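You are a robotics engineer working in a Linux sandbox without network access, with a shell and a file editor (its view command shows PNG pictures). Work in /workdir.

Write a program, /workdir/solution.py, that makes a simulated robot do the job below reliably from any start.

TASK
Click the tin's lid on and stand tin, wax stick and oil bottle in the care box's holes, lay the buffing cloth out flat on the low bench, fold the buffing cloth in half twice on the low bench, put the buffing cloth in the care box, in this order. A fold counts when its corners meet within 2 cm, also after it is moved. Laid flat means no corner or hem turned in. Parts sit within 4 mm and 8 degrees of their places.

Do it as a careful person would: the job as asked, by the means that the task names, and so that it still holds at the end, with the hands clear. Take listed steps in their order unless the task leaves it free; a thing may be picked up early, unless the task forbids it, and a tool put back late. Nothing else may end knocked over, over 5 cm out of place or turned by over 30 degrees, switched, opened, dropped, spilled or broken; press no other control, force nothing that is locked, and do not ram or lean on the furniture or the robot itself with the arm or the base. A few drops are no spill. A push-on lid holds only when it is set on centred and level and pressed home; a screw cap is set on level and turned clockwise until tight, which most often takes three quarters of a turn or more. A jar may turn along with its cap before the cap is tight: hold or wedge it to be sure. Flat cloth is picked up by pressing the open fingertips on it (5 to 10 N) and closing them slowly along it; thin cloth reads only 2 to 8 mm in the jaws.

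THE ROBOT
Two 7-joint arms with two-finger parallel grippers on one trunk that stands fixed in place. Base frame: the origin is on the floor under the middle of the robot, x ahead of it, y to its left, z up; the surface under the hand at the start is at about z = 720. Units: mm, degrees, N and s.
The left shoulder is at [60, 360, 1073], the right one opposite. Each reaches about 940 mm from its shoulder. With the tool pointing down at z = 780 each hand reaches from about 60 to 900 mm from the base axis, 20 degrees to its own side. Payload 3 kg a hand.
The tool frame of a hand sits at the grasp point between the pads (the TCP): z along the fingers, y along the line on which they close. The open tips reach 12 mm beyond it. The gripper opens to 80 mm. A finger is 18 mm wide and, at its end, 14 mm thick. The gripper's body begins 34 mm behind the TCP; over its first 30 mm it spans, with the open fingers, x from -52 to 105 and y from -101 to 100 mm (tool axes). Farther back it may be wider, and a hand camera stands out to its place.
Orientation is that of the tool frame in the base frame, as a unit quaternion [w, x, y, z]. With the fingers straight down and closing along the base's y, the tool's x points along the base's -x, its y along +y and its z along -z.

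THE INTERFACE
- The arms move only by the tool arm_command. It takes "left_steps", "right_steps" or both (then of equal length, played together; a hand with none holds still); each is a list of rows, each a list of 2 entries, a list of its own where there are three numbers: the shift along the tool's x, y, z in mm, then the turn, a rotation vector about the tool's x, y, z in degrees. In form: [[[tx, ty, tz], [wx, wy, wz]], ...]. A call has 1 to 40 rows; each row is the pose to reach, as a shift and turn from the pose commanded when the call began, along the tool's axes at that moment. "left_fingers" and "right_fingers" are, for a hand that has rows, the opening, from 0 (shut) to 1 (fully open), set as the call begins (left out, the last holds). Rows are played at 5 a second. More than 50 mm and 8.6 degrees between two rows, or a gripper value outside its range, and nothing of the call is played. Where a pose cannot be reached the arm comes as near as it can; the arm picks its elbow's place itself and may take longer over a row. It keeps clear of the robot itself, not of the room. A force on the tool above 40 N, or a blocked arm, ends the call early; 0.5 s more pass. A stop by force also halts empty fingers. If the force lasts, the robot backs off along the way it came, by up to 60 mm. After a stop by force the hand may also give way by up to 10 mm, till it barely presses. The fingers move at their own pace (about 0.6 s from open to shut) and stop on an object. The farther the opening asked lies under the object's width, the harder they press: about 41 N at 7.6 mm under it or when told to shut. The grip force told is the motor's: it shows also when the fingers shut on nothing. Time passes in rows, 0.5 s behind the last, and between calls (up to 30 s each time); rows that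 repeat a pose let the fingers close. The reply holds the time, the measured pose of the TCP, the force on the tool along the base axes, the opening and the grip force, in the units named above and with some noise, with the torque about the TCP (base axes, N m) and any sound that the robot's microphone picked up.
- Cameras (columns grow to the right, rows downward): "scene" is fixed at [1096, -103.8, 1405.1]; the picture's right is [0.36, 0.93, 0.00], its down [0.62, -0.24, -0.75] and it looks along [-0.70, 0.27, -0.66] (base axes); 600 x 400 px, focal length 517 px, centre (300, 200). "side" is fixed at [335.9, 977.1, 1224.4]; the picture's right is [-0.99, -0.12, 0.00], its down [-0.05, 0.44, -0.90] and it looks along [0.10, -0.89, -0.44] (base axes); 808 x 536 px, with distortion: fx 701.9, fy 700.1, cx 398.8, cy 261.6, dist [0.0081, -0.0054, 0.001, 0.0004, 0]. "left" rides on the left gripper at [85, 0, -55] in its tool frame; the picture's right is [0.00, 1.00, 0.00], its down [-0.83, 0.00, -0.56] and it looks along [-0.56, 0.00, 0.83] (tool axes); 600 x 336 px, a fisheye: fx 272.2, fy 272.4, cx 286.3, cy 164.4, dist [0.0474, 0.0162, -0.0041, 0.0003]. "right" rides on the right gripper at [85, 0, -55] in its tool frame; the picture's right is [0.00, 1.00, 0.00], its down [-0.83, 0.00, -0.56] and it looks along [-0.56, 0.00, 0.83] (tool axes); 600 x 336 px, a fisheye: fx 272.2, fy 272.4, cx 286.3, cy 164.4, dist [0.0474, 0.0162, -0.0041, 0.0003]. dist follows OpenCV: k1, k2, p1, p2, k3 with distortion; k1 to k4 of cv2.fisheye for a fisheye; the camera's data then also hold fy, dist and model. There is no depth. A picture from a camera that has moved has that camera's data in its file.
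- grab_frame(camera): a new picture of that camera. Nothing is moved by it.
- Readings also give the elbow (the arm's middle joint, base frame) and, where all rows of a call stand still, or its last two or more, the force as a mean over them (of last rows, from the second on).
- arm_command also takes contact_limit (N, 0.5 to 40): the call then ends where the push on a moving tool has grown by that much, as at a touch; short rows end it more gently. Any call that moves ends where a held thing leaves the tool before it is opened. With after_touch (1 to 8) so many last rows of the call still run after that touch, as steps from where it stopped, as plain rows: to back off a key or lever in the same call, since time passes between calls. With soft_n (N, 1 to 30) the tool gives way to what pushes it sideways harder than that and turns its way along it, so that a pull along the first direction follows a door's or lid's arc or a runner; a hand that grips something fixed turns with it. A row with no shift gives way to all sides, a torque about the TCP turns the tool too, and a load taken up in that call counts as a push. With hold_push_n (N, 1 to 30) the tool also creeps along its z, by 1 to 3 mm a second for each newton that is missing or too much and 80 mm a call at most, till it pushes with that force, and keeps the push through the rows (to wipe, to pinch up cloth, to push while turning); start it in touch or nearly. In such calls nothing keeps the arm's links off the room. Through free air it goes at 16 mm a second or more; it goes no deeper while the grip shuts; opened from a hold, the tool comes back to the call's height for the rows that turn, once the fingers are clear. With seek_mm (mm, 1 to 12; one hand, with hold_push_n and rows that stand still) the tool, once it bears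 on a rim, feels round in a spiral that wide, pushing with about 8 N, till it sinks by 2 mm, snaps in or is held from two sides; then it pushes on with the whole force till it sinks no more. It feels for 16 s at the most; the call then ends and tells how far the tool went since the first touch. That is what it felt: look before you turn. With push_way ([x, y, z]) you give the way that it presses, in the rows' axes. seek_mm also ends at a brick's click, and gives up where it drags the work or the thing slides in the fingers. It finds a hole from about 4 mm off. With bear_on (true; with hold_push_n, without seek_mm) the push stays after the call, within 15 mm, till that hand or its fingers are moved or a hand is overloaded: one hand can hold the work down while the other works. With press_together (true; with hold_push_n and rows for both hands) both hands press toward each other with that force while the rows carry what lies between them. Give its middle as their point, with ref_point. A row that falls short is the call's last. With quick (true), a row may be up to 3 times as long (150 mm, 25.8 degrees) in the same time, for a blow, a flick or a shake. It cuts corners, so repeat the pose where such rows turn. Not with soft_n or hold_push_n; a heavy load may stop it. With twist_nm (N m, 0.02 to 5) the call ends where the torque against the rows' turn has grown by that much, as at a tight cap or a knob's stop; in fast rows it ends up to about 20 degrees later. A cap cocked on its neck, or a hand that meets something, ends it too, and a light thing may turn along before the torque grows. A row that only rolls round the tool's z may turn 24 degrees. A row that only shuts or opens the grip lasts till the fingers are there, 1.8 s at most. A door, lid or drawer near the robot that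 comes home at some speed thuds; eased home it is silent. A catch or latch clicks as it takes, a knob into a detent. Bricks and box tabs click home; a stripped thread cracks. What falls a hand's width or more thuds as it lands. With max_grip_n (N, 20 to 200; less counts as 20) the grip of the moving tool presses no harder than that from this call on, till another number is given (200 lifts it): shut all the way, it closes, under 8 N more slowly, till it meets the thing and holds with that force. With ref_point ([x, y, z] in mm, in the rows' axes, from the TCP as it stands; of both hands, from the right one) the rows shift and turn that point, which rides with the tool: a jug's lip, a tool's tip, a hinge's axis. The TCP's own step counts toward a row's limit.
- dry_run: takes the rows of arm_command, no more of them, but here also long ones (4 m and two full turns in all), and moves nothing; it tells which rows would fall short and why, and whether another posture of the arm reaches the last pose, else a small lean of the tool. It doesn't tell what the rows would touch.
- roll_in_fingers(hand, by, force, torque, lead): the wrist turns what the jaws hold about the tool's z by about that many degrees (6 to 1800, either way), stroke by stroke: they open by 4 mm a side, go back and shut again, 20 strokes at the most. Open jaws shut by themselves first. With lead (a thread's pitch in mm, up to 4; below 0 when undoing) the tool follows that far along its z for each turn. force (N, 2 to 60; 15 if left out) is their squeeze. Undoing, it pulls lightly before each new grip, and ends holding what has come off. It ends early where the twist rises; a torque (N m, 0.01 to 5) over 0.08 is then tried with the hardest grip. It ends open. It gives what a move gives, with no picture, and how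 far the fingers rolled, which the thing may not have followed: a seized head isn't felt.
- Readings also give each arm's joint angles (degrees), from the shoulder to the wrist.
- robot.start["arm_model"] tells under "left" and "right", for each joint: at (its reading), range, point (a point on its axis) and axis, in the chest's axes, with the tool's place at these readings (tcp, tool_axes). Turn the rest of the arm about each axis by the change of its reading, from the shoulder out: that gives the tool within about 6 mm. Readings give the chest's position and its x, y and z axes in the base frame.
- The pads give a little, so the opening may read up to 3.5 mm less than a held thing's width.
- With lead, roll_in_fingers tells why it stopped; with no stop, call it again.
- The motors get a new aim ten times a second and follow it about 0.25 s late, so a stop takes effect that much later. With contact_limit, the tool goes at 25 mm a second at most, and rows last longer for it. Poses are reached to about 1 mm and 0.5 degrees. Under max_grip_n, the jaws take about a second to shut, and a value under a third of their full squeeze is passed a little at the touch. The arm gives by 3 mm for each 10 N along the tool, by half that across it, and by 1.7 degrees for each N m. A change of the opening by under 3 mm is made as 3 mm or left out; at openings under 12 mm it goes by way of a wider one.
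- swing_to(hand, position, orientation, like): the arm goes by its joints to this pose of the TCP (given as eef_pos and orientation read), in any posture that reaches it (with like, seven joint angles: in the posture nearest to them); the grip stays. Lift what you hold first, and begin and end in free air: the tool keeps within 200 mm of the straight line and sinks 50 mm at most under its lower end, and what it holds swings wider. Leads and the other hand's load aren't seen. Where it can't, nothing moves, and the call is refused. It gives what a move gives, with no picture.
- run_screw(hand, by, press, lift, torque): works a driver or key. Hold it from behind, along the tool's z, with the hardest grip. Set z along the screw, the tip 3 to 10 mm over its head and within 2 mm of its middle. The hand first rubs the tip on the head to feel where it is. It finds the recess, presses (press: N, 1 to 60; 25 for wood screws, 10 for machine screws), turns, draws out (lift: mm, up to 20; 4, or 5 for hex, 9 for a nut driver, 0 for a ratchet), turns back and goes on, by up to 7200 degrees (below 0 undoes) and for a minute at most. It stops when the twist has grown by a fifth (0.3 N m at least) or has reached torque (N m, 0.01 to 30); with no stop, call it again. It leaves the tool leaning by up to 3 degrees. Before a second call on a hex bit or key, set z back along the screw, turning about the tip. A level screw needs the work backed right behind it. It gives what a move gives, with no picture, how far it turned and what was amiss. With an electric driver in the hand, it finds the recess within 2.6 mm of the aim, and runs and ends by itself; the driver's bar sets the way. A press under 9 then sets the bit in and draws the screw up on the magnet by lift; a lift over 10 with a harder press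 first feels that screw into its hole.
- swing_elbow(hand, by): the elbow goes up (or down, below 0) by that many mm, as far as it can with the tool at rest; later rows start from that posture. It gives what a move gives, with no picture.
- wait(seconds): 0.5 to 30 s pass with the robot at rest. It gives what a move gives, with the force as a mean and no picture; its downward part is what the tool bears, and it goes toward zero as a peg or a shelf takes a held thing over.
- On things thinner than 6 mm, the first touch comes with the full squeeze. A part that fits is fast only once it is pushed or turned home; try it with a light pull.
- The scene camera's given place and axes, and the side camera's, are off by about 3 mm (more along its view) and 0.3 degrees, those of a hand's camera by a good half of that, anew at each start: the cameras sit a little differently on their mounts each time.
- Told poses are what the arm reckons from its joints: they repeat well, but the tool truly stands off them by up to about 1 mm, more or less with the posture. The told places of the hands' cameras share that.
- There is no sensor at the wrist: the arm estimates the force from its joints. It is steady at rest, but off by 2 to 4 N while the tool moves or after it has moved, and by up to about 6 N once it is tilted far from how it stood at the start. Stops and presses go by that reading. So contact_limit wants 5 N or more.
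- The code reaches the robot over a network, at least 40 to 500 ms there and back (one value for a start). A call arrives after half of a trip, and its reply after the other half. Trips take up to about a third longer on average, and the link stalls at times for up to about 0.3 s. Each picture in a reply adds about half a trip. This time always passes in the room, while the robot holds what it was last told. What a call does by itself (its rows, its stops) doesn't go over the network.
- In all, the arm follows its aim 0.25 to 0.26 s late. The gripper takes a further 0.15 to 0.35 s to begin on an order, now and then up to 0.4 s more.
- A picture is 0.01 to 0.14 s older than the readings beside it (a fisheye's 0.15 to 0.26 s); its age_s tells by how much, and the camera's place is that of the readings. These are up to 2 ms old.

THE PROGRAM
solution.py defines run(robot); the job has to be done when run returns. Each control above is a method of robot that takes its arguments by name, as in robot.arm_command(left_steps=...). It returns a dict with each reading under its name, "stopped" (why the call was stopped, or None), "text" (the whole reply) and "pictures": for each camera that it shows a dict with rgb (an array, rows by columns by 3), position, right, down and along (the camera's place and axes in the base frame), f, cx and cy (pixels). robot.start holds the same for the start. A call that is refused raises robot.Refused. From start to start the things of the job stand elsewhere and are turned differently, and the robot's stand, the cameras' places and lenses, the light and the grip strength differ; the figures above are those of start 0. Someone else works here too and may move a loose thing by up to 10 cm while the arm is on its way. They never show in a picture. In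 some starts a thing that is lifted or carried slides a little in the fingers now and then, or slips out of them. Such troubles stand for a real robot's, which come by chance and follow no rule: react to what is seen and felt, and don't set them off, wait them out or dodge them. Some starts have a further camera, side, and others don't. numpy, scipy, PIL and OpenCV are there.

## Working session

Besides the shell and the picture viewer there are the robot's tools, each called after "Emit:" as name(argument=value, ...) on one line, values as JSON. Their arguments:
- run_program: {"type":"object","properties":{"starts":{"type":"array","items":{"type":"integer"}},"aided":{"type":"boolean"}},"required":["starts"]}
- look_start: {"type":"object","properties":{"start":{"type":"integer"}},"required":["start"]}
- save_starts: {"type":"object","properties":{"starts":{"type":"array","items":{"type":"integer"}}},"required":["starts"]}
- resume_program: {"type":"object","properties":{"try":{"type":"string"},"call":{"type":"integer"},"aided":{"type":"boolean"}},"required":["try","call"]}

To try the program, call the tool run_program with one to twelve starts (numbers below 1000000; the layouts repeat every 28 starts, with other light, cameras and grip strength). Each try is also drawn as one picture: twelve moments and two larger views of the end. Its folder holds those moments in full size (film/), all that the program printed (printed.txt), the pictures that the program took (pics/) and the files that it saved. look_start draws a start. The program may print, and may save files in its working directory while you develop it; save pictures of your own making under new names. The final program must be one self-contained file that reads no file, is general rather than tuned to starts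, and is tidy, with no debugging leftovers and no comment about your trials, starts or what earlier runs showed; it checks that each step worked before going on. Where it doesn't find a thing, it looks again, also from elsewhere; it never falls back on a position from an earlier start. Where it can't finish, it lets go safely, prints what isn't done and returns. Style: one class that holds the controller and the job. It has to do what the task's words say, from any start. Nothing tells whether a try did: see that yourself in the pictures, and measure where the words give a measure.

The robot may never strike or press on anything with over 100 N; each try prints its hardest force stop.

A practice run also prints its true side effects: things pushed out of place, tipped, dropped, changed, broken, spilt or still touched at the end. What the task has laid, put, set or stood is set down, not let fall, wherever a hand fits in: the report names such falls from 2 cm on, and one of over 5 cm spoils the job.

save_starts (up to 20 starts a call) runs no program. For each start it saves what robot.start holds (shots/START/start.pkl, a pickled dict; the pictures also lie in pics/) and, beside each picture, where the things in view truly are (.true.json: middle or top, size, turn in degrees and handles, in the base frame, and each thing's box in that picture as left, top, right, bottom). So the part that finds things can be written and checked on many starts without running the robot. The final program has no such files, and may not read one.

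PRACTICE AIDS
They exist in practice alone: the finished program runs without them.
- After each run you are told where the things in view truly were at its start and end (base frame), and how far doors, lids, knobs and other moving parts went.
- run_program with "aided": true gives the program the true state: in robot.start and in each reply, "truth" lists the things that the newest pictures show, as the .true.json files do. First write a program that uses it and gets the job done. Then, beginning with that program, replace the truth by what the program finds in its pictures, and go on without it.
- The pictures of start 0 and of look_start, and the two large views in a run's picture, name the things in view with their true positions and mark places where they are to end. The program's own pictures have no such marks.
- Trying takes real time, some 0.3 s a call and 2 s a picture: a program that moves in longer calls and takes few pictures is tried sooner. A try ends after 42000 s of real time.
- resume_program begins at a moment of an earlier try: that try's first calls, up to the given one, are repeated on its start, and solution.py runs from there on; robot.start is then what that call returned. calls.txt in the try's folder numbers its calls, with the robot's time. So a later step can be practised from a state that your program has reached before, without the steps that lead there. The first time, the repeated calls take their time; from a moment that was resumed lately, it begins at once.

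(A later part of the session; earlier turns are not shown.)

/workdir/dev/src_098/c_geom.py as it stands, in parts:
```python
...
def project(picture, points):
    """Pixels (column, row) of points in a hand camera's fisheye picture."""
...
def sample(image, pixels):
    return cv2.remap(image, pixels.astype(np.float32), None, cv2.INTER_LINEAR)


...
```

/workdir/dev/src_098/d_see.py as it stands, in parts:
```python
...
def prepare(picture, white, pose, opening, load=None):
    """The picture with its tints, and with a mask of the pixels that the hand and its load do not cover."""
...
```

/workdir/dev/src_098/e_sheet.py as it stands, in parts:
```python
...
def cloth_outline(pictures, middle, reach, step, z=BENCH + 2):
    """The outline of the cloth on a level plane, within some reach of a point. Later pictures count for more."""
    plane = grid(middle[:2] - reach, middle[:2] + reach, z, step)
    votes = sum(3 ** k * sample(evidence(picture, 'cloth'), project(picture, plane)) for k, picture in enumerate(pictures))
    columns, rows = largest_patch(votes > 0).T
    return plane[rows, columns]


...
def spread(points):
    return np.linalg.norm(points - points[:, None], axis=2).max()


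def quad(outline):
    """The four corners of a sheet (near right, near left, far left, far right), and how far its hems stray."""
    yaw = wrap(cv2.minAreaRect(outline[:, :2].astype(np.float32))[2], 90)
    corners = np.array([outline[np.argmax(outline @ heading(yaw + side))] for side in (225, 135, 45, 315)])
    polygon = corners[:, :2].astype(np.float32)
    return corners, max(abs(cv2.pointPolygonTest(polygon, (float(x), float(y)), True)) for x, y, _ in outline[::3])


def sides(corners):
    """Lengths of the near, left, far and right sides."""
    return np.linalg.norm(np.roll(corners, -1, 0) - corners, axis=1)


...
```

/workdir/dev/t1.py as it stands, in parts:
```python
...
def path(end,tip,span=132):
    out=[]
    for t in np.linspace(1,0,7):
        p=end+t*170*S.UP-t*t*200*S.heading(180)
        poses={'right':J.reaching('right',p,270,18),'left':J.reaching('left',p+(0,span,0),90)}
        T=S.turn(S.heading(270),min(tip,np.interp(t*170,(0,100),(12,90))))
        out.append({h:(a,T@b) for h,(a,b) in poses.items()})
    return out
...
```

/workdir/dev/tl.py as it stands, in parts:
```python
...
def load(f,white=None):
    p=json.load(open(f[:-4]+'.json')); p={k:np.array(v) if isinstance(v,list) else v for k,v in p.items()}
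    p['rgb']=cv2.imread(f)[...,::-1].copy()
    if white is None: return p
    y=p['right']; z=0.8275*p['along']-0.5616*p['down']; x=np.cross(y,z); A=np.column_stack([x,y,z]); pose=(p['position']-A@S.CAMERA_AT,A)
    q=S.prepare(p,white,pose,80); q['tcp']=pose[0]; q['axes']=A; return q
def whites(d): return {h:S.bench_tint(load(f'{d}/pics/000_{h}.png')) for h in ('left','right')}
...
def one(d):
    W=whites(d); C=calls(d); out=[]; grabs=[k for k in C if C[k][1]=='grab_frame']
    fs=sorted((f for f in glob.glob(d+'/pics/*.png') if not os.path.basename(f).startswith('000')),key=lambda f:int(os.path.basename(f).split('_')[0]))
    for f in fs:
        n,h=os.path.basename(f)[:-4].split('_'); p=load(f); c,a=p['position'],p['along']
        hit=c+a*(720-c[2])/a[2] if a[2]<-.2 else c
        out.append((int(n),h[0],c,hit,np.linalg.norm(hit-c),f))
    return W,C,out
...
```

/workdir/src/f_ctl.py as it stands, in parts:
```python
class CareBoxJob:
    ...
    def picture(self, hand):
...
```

View /workdir/dev/m.png

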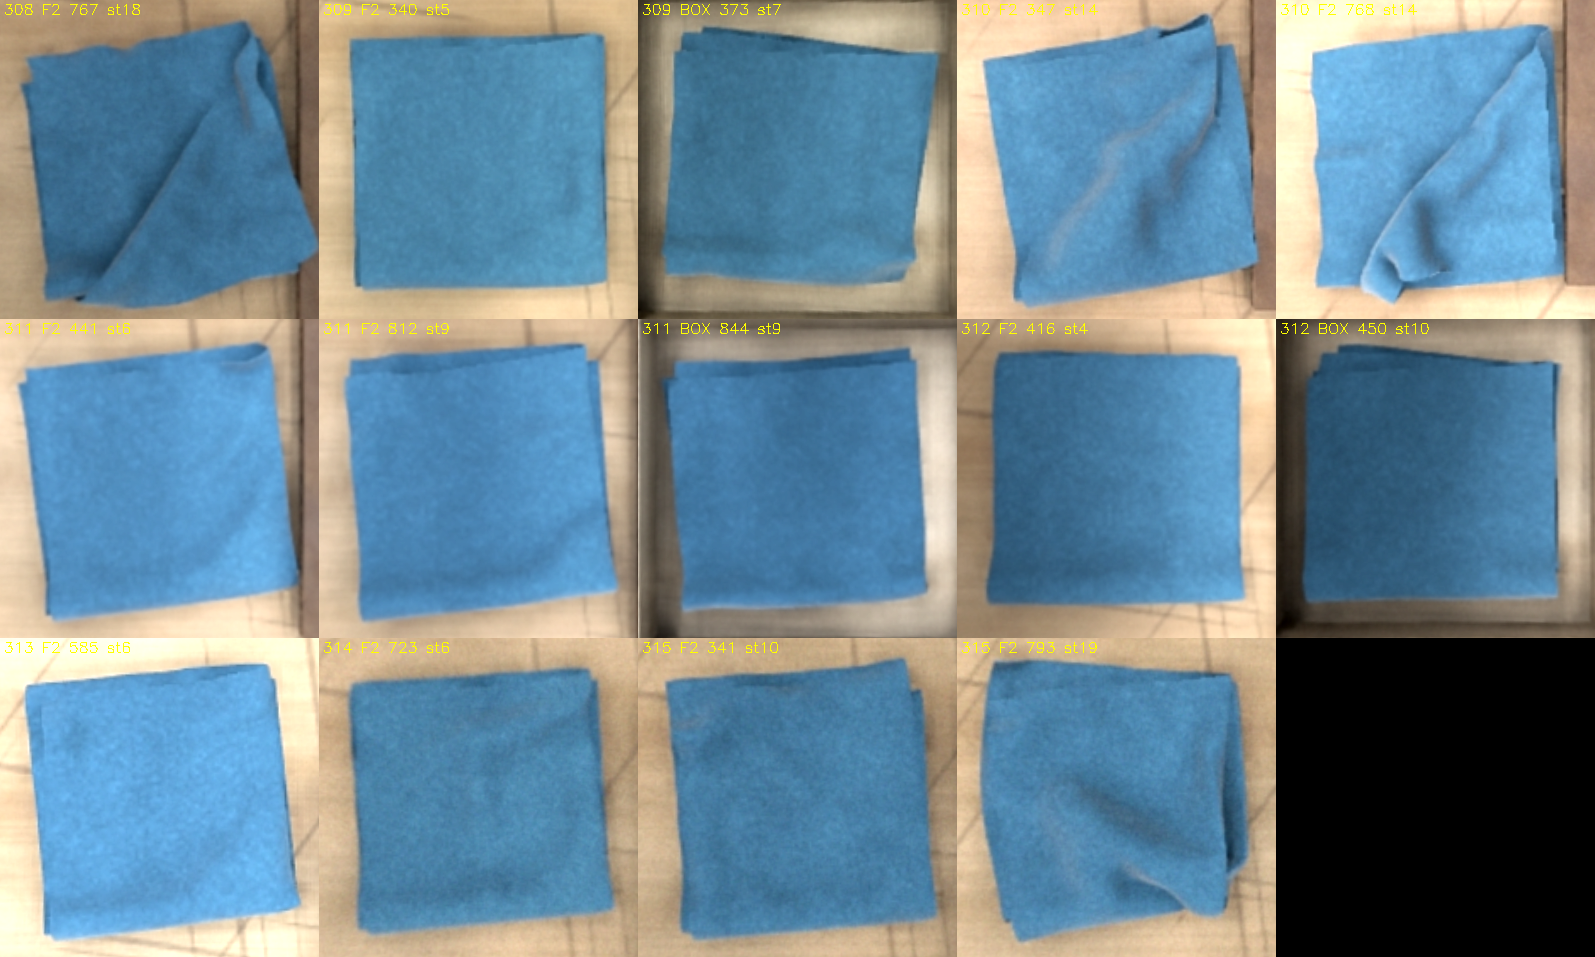

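View /workdir/dev/m2.png

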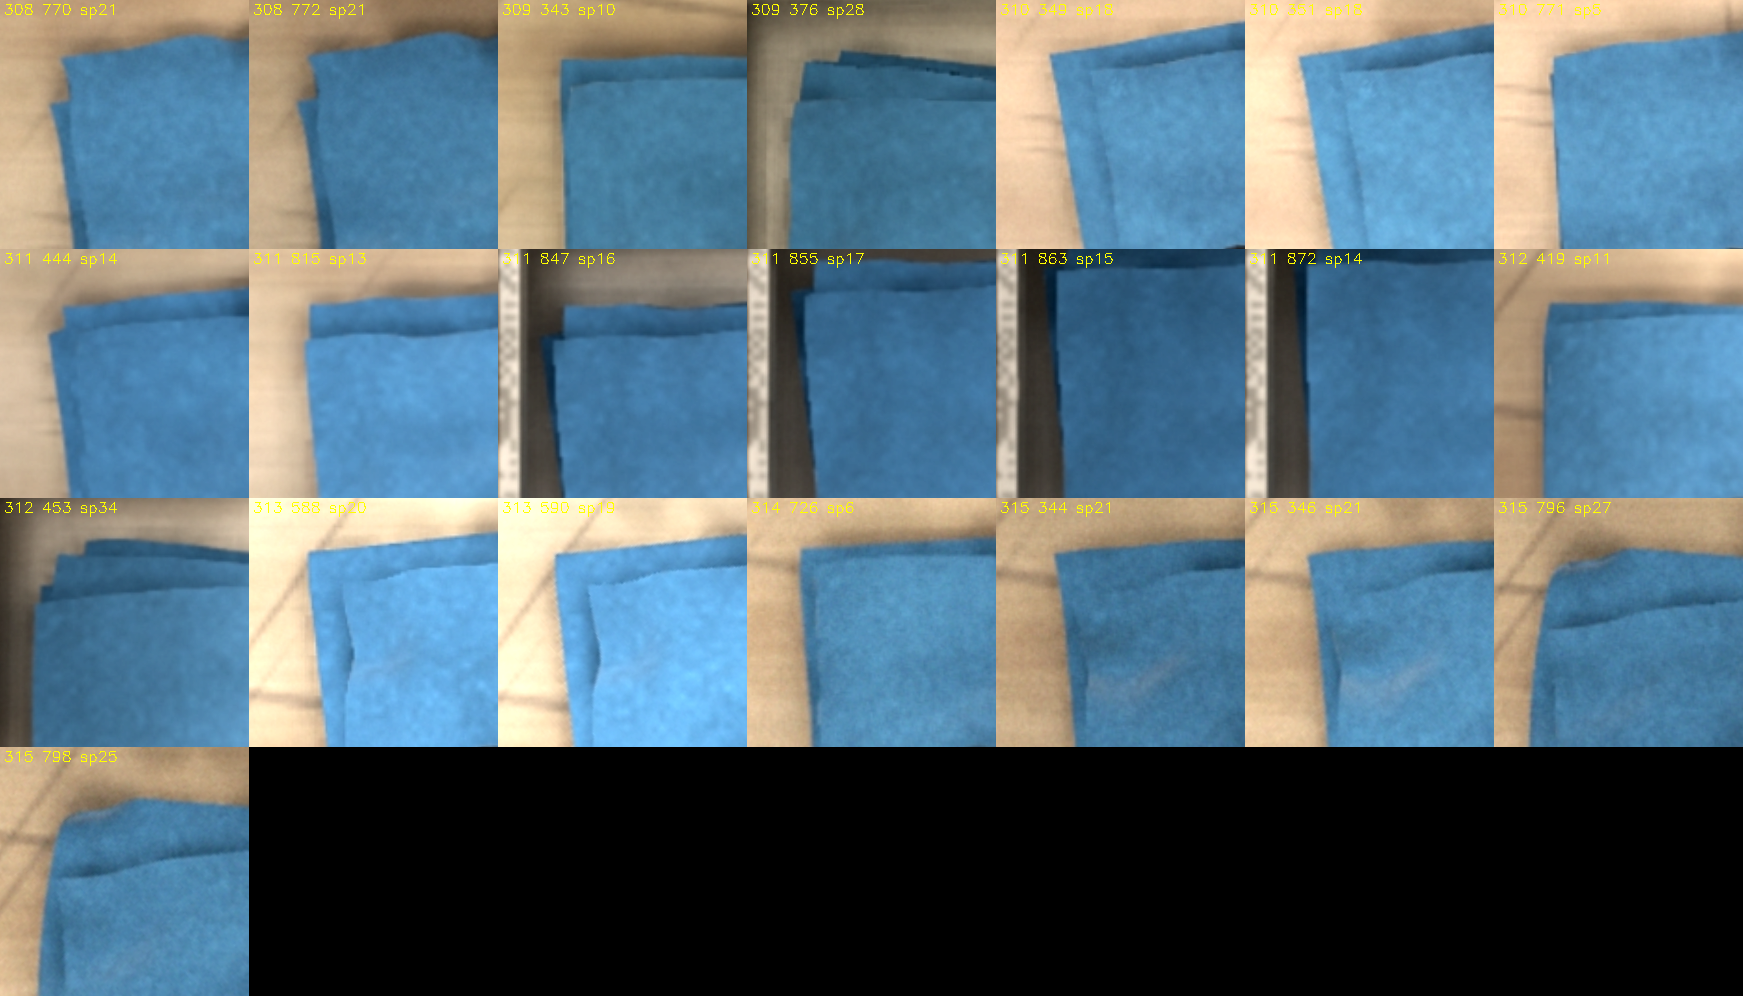

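```bash
cd /workdir; cat > dev/tl4.py <<'E'
import sys; sys.path.insert(0,'dev')
from tl import *
d='runs/098_start316'; W,C,out=one(d); G=[C[k][0] for k in sorted(C) if C[k][1]=='grab_frame']
T=[]; P=np.array([522.,86,790])
for t,(n,h,c,hit,dist,f) in zip(G,out):
    if not 95<t<400: continue
    p=load(f); u=S.project(p,P[None])[0]; r=np.linalg.norm(P-c)
    if not(20<u[0]<580 and 10<u[1]<320) or r>620: continue
    w=int(np.clip(272*95/r,35,150)); im=cv2.resize(cv2.getRectSubPix(p['rgb'],(2*w,2*w),(float(u[0]),float(u[1]))),(200,200))
    cv2.putText(im,f'{n}{h} t{t:.0f}',(3,14),0,.5,(255,255,0),1); T.append(im)
T=T[-32:]; T=T+[0*T[0]]*(-len(T)%8); cv2.imwrite('dev/m.png',np.vstack([np.hstack(T[i:i+8]) for i in range(0,len(T),8)])[...,::-1])
for t,(n,h,c,hit,dist,f) in zip(G,out):
    if 255<t<400: print(n,t,h,c.round().astype(int).tolist(),end=' | ')
E
timeout 100 python dev/tl4.py; echo; awk '$2>270 && $2<385 {printf "%s:%s:%s ", $1,$2,substr($4,1,7)}' runs/098_start316/calls.txt
```

```text
188 263.3 l [439, 105, 934] | 190 268.1 l [518, 379, 1191] | 193 270.2 l [525, 325, 1192] | 203 295.4 r [513, -18, 1077] | 206 299.4 r [503, 104, 985] | 209 301.5 r [413, 104, 984] | 211 304.0 r [593, 104, 984] | 220 324.7 l [538, 619, 1117] | 222 329.0 l [565, 439, 883] | 241 370.6 l [520, 380, 1191] | 243 372.9 l [405, 377, 1192] | 252 391.2 r [512, -18, 1078] | 255 395.1 r [506, 102, 1004] | 257 397.2 r [416, 102, 1004] | 259 399.7 r [596, 102, 1003] | 
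161:270.2:grab_fr 162:270.8:dry_run 163:275.1:arm_com 164:277.6:arm_com 165:279.6:arm_com 166:285.6:arm_com 167:287.3:arm_com 168:293.1:arm_com 169:295.1:swing_e 170:295.4:grab_fr 171:297.6:arm_com 172:299.1:arm_com 173:299.4:grab_fr 174:301.1:arm_com 175:301.5:grab_fr 176:303.6:arm_com 177:304.0:grab_fr 178:306.8:arm_com 179:308.8:arm_com 180:312.6:arm_com 181:318.1:arm_com 182:320.1:arm_com 183:321.7:arm_com 184:324.4:arm_com 185:324.7:grab_fr 186:328.7:arm_com 187:329.0:grab_fr 188:331.0:arm_com 189:333.1:arm_com 190:339.1:arm_com 191:340.3:arm_com 192:343.2:arm_com 193:344.4:arm_com 194:346.0:arm_com 195:347.6:arm_com 196:350.5:arm_com 197:352.4:arm_com 198:353.8:arm_com 199:354.8:arm_com 200:359.5:swing_t 201:361.1:arm_com 202:365.9:swing_t 203:370.3:arm_com 204:370.6:grab_fr 205:372.6:arm_com 206:372.9:grab_fr 207:373.5:dry_run 208:377.7:arm_com 209:380.1:arm_com 210:382.2:arm_com 211:383.8:arm_com 
```

View /workdir/dev/m.png

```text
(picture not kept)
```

```bash
cd /workdir; cat > dev/tl5.py <<'E'
import sys; sys.path.insert(0,'dev')
from tl import *
import pickle
def crossing(picture, corners):
    """How marked the strongest edge is that runs across the inside of a folded cloth."""
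    u, v = np.meshgrid(np.linspace(0.25, 0.85, 106), np.linspace(0.15, 0.85, 123), indexing='ij')
    plane = ((1 - u) * (1 - v))[..., None] * corners[0] + ((1 - u) * v)[..., None] * corners[1] + (u * v)[..., None] * corners[2] + (u * (1 - v))[..., None] * corners[3]
    light = np.log(S.sample(picture['rgb'].sum(2, dtype=np.float32), S.project(picture, plane)) + 5)
    light = cv2.GaussianBlur(light, (0, 0), 1.5)
    return np.percentile(np.hypot(*np.gradient(light)), 98)*100
rows=[]
for s,e,keep in pickle.load(open('dev/R098.pkl','rb')):
    W=whites('runs/098_start'+s)
    for kind,f in keep:
        if kind in('F2','BOX'):
            q=load(f,W['left']); c,a=q['position'],q['along']; z=726 if kind=='F2' else 749
            corners,stray=S.quad(S.cloth_outline([q],c+a*(z-c[2])/a[2],320,1,z)); rows.append((crossing(q,corners),s,kind,os.path.basename(f)[:3],round(stray),''))
for f in sorted(glob.glob('runs/09[14]_*/p*_overlook.pkl')):
    if os.path.getsize(f)<1000: continue
    x=pickle.load(open(f,'rb')); p=x['pic']; c,a=np.array(p['position']),np.array(p['along'])
    t=[t for t in x['truth'] or [] if t['name']=='buffing cloth' and 'own_corners' in t]
    if not t or a[2]>-.85 or not .2<t[0]['lies_open']<.34: continue
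    K=np.array(t[0]['own_corners'],float); z=726 if K[:,2].min()<738 else 749; hit=c+a*(z-c[2])/a[2]
    if abs(np.linalg.norm(hit-c)-327.5)>6 or abs(p['right'][0])<.9: continue
    l=x['last']; w,i,j,k=l['left_orientation']; q=S.prepare(p,x['white'],(np.array(l['left_eef_pos']),S.Rotation.from_quat([i,j,k,w]).as_matrix()),80)
    try: corners,stray=S.quad(S.cloth_outline([q],hit,320,1,z))
    except RuntimeError: continue
    if abs(S.sides(corners)-175).max()<28: rows.append((crossing(q,corners),f[14:17],z,f[19:22],round(stray),'true %.0f'%S.spread(K)))
for r in sorted(rows,key=lambda r:r[0]): print('%.2f'%r[0],*r[1:],end=' | ')
E
timeout 200 python dev/tl5.py
```

```text
1.02 311 F2 812 9  | 1.04 261 726 274 5 true 27 | 1.06 311 F2 441 6  | 1.07 311 BOX 844 9  | 1.08 280 726 246 6 true 18 | 1.11 309 F2 340 5  | 1.11 269 726 284 11 true 13 | 1.18 309 BOX 373 7  | 1.19 284 726 739 4 true 15 | 1.19 291 726 336 7 true 29 | 1.20 299 726 679 8 true 12 | 1.21 280 726 500 7 true 11 | 1.21 252 749 637 7 true 17 | 1.23 255 749 366 14 true 25 | 1.23 289 726 451 7 true 33 | 1.24 252 749 679 7 true 16 | 1.24 252 749 603 5 true 18 | 1.25 284 749 774 10 true 18 | 1.27 255 749 435 11 true 19 | 1.28 280 749 281 12 true 22 | 1.29 312 F2 416 4  | 1.30 255 749 763 11 true 19 | 1.30 255 749 409 12 true 20 | 1.31 283 726 329 5 true 16 | 1.31 286 726 256 8 true 15 | 1.31 273 726 651 10 true 47 | 1.34 312 BOX 450 10  | 1.34 255 749 703 10 true 20 | 1.35 313 F2 585 6  | 1.35 255 749 737 10 true 19 | 1.35 304 726 595 8 true 21 | 1.35 283 726 650 5 true 15 | 1.35 252 726 566 5 true 19 | 1.35 263 726 255 6 true 22 | 1.37 283 749 364 5 true 35 | 1.37 299 749 714 14 true 38 | 1.38 286 726 502 6 true 11 | 1.38 258 726 250 7 true 14 | 1.38 297 726 295 14 true 25 | 1.39 255 726 328 6 true 16 | 1.40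 258 749 329 5 true 17 | 1.42 304 726 369 7 true 20 | 1.42 314 F2 723 6  | 1.44 263 749 353 17 true 26 | 1.46 315 F2 341 10  | 1.47 258 749 287 5 true 23 | 1.47 286 749 291 9 true 17 | 1.47 255 726 666 7 true 12 | 1.48 304 749 630 7 true 45 | 1.49 258 726 647 11 true 32 | 1.53 263 749 327 19 true 26 | 1.59 286 749 537 15 true 33 | 1.64 263 749 292 17 true 27 | 1.82 315 F2 793 19  | 1.83 304 749 404 5 true 19 | 1.87 310 F2 347 14  | 2.28 280 749 535 15 true 49 | 3.49 310 F2 768 14  | 4.10 308 F2 767 18  | 4.14 282 726 395 13 true 27 | 4.23 285 726 252 12 true 209 | 4.39 285 749 287 14 true 203 | 
```

```bash
cd /workdir; ls; ls src dev | head -150; wc -l src/* solution.py; cat dev/tl5.py
```

```text
__pycache__
dev
pics
runs
shots
solution.py
src
src_bak_014
src_bak_015
src_bak_020
src_bak_021
src_bak_022
src_bak_039
src_bak_054
start0
dev:
R098.pkl
after.py
air.py
apex.py
base0.py
base1.py
boxtrack.py
brief.py
build.sh
c1.py
c2.py
c3.py
c4.py
c5.py
c6.py
c7.py
calib.py
calib2.py
cam.py
ck.py
clean.py
crop.py
cur.py
cz.py
d_see_old.py
e1.py
e2.py
e3.py
e4.py
e5.py
e6.py
e7.py
e8.py
e9.py
errs.py
f1.txt
f1b.py
f1bad.py
f1stat.py
f2.txt
f3.py
fake.py
fake2.py
fake3.py
final_098.py
firstout.py
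flip.py
gather.py
grips.py
hang.py
jr.py
k2.py
k3.py
k4.py
kin.py
known.py
lg.sh
lib.py
m.png
m1.png
m2.png
main.py
mont.py
names.py
nearhem.py
ov.py
pin.py
plan.py
presses.py
r1.py
rawm.py
scene_0.png
scene_1.png
scene_2.png
seq.py
sheets.py
show.py
sol021.py
spot_old.txt
src_009
src_069
src_072
src_077
src_089
src_091
src_091b
src_092
src_094
src_098
stack.py
state.py
stk.py
story.sh
summ.py
sv.py
t1.py
t2.py
t3.py
t4.py
t_bench.py
t_conf.py
t_f2.py
t_gap.py
t_lat.py
t_load.py
t_pack.py
t_pack2.py
t_pack3.py
t_reach.py
t_smoke.py
t_sp.py
t_spot.py
t_stack.py
t_wax.py
tangle.py
tipgeo.py
tl.py
tl2.py
tl3.py
tl4.py
tl5.py
tmp
tmp2
touch.py
train.py
unc.py
v1.py
v2.py
v3.py
v4.py
v5.py
w1.py
w2.py
x1.py
x1_old.py
x2.py
xb.sh
xr.sh
xv.py
zoom.py

src:
a_head.py
b_colours.py
c_geom.py
c_geom2.py
d_see.py
e_sheet.py
f_ctl.py
    77 src/a_head.py
     4 src/b_colours.py
    56 src/c_geom.py
    54 src/c_geom2.py
   249 src/d_see.py
   121 src/e_sheet.py
   181 src/f_ctl.py
   347 src/g_rigid.py
   661 src/h_cloth.py
    52 src/i_job.py
    55 src/z_dev.py
  1756 solution.py
  3613 total
import sys; sys.path.insert(0,'dev')
from tl import *
import pickle
def crossing(picture, corners):
    """How marked the strongest edge is that runs across the inside of a folded cloth."""
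    u, v = np.meshgrid(np.linspace(0.25, 0.85, 106), np.linspace(0.15, 0.85, 123), indexing='ij')
    plane = ((1 - u) * (1 - v))[..., None] * corners[0] + ((1 - u) * v)[..., None] * corners[1] + (u * v)[..., None] * corners[2] + (u * (1 - v))[..., None] * corners[3]
    light = np.log(S.sample(picture['rgb'].sum(2, dtype=np.float32), S.project(picture, plane)) + 5)
    light = cv2.GaussianBlur(light, (0, 0), 1.5)
    return np.percentile(np.hypot(*np.gradient(light)), 98)*100
rows=[]
for s,e,keep in pickle.load(open('dev/R098.pkl','rb')):
    W=whites('runs/098_start'+s)
    for kind,f in keep:
        if kind in('F2','BOX'):
            q=load(f,W['left']); c,a=q['position'],q['along']; z=726 if kind=='F2' else 749
            corners,stray=S.quad(S.cloth_outline([q],c+a*(z-c[2])/a[2],320,1,z)); rows.append((crossing(q,corners),s,kind,os.path.basename(f)[:3],round(stray),''))
for f in sorted(glob.glob('runs/09[14]_*/p*_overlook.pkl')):
    if os.path.getsize(f)<1000: continue
    x=pickle.load(open(f,'rb')); p=x['pic']; c,a=np.array(p['position']),np.array(p['along'])
    t=[t for t in x['truth'] or [] if t['name']=='buffing cloth' and 'own_corners' in t]
    if not t or a[2]>-.85 or not .2<t[0]['lies_open']<.34: continue
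    K=np.array(t[0]['own_corners'],float); z=726 if K[:,2].min()<738 else 749; hit=c+a*(z-c[2])/a[2]
    if abs(np.linalg.norm(hit-c)-327.5)>6 or abs(p['right'][0])<.9: continue
    l=x['last']; w,i,j,k=l['left_orientation']; q=S.prepare(p,x['white'],(np.array(l['left_eef_pos']),S.Rotation.from_quat([i,j,k,w]).as_matrix()),80)
    try: corners,stray=S.quad(S.cloth_outline([q],hit,320,1,z))
    except RuntimeError: continue
    if abs(S.sides(corners)-175).max()<28: rows.append((crossing(q,corners),f[14:17],z,f[19:22],round(stray),'true %.0f'%S.spread(K)))
for r in sorted(rows,key=lambda r:r[0]): print('%.2f'%r[0],*r[1:],end=' | ')
```

```bash
cd /workdir; grep -n "PATIENCE\|deadline" -r src; grep -n "def " src/*.py | head -250
```

```text
src/a_head.py:77:PATIENCE = 5100
src/f_ctl.py:18:        self.deadline = time.time() + PATIENCE
src/h_cloth.py:403:        while time.time() < self.deadline:
src/h_cloth.py:660:                if time.time() > self.deadline:
src/c_geom.py:3:def unit(v):
src/c_geom.py:7:def turn(axis, degrees):
src/c_geom.py:11:def heading(degrees):
src/c_geom.py:15:def azimuth(v):
src/c_geom.py:19:def wrap(degrees, period=360):
src/c_geom.py:23:def angle_between(a, b):
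src/c_geom.py:27:def at(xy, z):
src/c_geom.py:31:def tool(camera_side, lean=0.0, toward=None):
src/c_geom.py:37:def project(picture, points):
src/c_geom.py:49:def sample(image, pixels):
src/c_geom.py:53:def grid(low, high, z, step):
src/c_geom2.py:3:def twist(hand, position, axes):
src/c_geom2.py:12:def wrist_middle(hand, position):
src/c_geom2.py:17:def extension(hand, pose):
src/c_geom2.py:24:def at_ease(hand, pose):
src/c_geom2.py:28:def rows_needed(hand, start, end, step, pace):
src/c_geom2.py:34:def between(hand, start, end, count):
src/c_geom2.py:41:def raised(pose, by):
src/c_geom2.py:45:def hand_gap(pose, opening, points):
src/d_see.py:3:def tint(rgb):
src/d_see.py:9:def bench_tint(picture):
src/d_see.py:19:def prepare(picture, white, pose, opening, load=None):
src/d_see.py:32:def evidence(picture, colour):
src/d_see.py:49:def surface(name, step):
src/d_see.py:73:def height(name):
src/d_see.py:77:def radius(name):
src/d_see.py:81:def outside(name, pose, step=4):
src/d_see.py:85:def tilt(pose):
src/d_see.py:89:def terrain(box, points):
src/d_see.py:101:def squat(name):
src/d_see.py:105:def matcher(name, pictures, step, others=None, box=None, above=0):
src/d_see.py:122:    def rate(middles, axes):
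src/d_see.py:143:def climb(rate, middle, axes, spread, rounds=14, count=50):
src/d_see.py:160:def search(name, pictures, box, others):
src/d_see.py:188:def shades(picture):
src/d_see.py:193:def spot_box(picture):
src/d_see.py:214:def box_edges():
src/d_see.py:228:def fit_box(pictures, box):
src/d_see.py:233:    def contrasts(v, images, width):
src/e_sheet.py:3:def largest_patch(mask):
src/e_sheet.py:13:def cloth_outline(pictures, middle, reach, step, z=BENCH + 2):
src/e_sheet.py:21:def area(outline):
src/e_sheet.py:25:def corner(outline, toward):
src/e_sheet.py:41:def hems_meeting(outline, toward):
src/e_sheet.py:58:def top_corner(picture, tip, toward):
src/e_sheet.py:77:def ply_corners(picture, point, toward):
src/e_sheet.py:86:def spread(points):
src/e_sheet.py:90:def quad(outline):
src/e_sheet.py:98:def sides(corners):
src/e_sheet.py:103:def taut(hang, travel):
src/e_sheet.py:108:def lowest_sight(picture):
src/e_sheet.py:117:def meeting(origins, sights):
src/f_ctl.py:6:    def __init__(self, robot):
src/f_ctl.py:23:    def attempt(step, /, *arguments, **options):
src/f_ctl.py:32:    def pose(self, hand):
src/f_ctl.py:36:    def opening(self, hand):
src/f_ctl.py:39:    def rows(self, hand, path):
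src/f_ctl.py:44:    def play(self, paths, fingers=None, **options):
src/f_ctl.py:68:    def move(self, *legs, step=45, pace=8, rest=0, fingers=None, **options):
src/f_ctl.py:78:    def stay(self, hands, rows, width=None, **options):
src/f_ctl.py:82:    def settle(self, hand, pose, **options):
src/f_ctl.py:89:    def swing(self, hand, pose):
src/f_ctl.py:105:    def can_follow(self, hand, poses):
src/f_ctl.py:115:    def picture(self, hand):
src/f_ctl.py:125:    def viewpoint(target, distance, side=180, slant=0):
src/f_ctl.py:130:    def look(self, hand, pose):
src/f_ctl.py:139:    def overlook(self, target, distance, side=90, hand='left'):
src/f_ctl.py:149:    def rise(self, hand, z):
src/f_ctl.py:156:    def park(self, hand):
src/f_ctl.py:163:    def unwind(self, hand):
src/f_ctl.py:171:    def raise_elbows(self, hands=tuple(SHOULDER)):
src/g_rigid.py:4:    def in_box(self, x, y, z):
src/g_rigid.py:7:    def seat(self, name):
src/g_rigid.py:10:    def in_hole(self, name, pose):
src/g_rigid.py:13:    def find_box(self):
src/g_rigid.py:34:    def box_in_place(self, picture):
src/g_rigid.py:40:    def survey(self, names, around=None):
src/g_rigid.py:60:    def find(self, name):
src/g_rigid.py:71:    def confirm(self, name, picture):
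src/g_rigid.py:86:    def obstacles(self, name, pose, ground):
src/g_rigid.py:95:    def choose(self, hand, name, poses, width, ground, before=(), enough=8):
src/g_rigid.py:107:    def grip_poses(self, name, lean=0):
src/g_rigid.py:121:    def ground_under(self, name):
src/g_rigid.py:124:    def pick(self, hand, name, grip):
src/g_rigid.py:149:    def holding_at(self, middle, axes):
src/g_rigid.py:153:    def carry(self, pose, over=0):
src/g_rigid.py:164:    def release(self, spare=20):
src/g_rigid.py:170:    def set_down(self, pose):
src/g_rigid.py:179:    def free_spots(self, name):
src/g_rigid.py:186:    def resting_poses(self, name, grip, lean, sides):
src/g_rigid.py:200:    def stand_up(self, name, make_room=True):
src/g_rigid.py:229:    def standing(self, name, firmly=False):
src/g_rigid.py:240:    def take(self, name):
src/g_rigid.py:248:    def put_aside(self):
src/g_rigid.py:261:    def over_tin(self, axes):
src/g_rigid.py:266:    def press_lid(self, home):
src/g_rigid.py:283:    def close_tin(self):
src/g_rigid.py:306:    def over_hole(self, name):
src/g_rigid.py:319:    def stow(self, name):
src/h_cloth.py:4:    def free_edge(self):
src/h_cloth.py:8:    def see_cloth(self):
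src/h_cloth.py:27:    def holds_cloth(self, hand):
src/h_cloth.py:31:    def reaching(hand, point, side):
src/h_cloth.py:43:    def line(self, right, span, along=90):
src/h_cloth.py:48:    def lifted(self, hands, by):
src/h_cloth.py:51:    def press_on(self, poses, width, push=8):
src/h_cloth.py:57:    def pinch(self, poses, width):
src/h_cloth.py:67:    def let_go(self, hands, width, press=False):
src/h_cloth.py:78:    def hem_pose(self, hand, hem, along, inset, z):
src/h_cloth.py:86:    def look_at_hems(self, hems):
src/h_cloth.py:101:    def take_hems(self, hems, along=PLEAT / 2 + 8):
src/h_cloth.py:114:    def side_hems(corners):
src/h_cloth.py:119:    def take_sides(self, corners, *how):
src/h_cloth.py:126:    def lay(self, end, way, path, span, along=90, first=()):
src/h_cloth.py:144:    def farthest(self, reach, y=None):
src/h_cloth.py:149:    def withdraw_right(self):
src/h_cloth.py:160:    def trail_cloth(self, hand):
src/h_cloth.py:177:    def drop_cloth(self):
src/h_cloth.py:195:    def free_hands(self):
src/h_cloth.py:206:    def hang_up(self, outline, handle):
src/h_cloth.py:235:    def facing(point, distance):
src/h_cloth.py:240:    def catch_lowest_corner(self):
src/h_cloth.py:264:    def near_end(self, hang):
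src/h_cloth.py:269:    def take_next_corner(self, length):
src/h_cloth.py:285:    def lay_outward(self):
src/h_cloth.py:299:    def lay_inward(self):
src/h_cloth.py:308:    def smooth(self, corners):
src/h_cloth.py:327:    def uncurl(self, tip):
src/h_cloth.py:333:        def pose(inside, high, pitch=0):
src/h_cloth.py:346:    def tidy_corner(self, point, toward, feel=False):
src/h_cloth.py:358:    def begin_anew(self, outline, done, trailed):
src/h_cloth.py:375:    def lay_again(self, outline, done):
src/h_cloth.py:400:    def flatten(self, trailed):
src/h_cloth.py:438:    def tip_over(self, hands, way, far):
src/h_cloth.py:445:    def see_folded(self, middle, length, allowed=25):
src/h_cloth.py:454:    def see_stack(self, corners, side=90):
src/h_cloth.py:460:    def fold_once(self, corners):
src/h_cloth.py:474:    def leading(tips, way, pitch, side=135):
src/h_cloth.py:481:    def abreast(middle, span, way, roll, apart=0):
src/h_cloth.py:486:        def pose(side, splay):
src/h_cloth.py:492:    def ply_stays(self, edge, inward):
src/h_cloth.py:500:    def see_edge(self, hand, end, along, inward):
src/h_cloth.py:512:    def see_end(self, ends, inward):
src/h_cloth.py:524:    def hover_at(self, ends):
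src/h_cloth.py:535:    def take_end(self, ends):
src/h_cloth.py:554:    def fold_again(self, corners):
src/h_cloth.py:586:    def lift_packet(self, ends):
src/h_cloth.py:604:    def put_in_box(self, corners):
src/h_cloth.py:620:    def shift_cloth(self, x, y, by):
src/h_cloth.py:629:    def square_up(self):
src/h_cloth.py:644:    def pack_cloth(self):
src/i_job.py:4:    def take_stock(self):
src/i_job.py:14:    def recover(self):
src/i_job.py:29:    def persist(self, step, *arguments, tries=5):
src/i_job.py:38:    def do(self):
src/z_dev.py:6:def log(*a):
src/z_dev.py:8:def true(name):
src/z_dev.py:11:def dev_call(job, paths, first, options):
src/z_dev.py:18:def dev_dry(job, hand, poses, reply):
src/z_dev.py:22:def dev_picture(job, hand, picture, reply):
src/z_dev.py:29:def dev_thing(job, name, pose, note):
src/z_dev.py:33:def dev_cloth():
src/z_dev.py:38:def dev_rel():
src/z_dev.py:43:def dev_tip(tip):
src/z_dev.py:48:def dev_abs():
src/z_dev.py:51:def dev_corner(tip):
```

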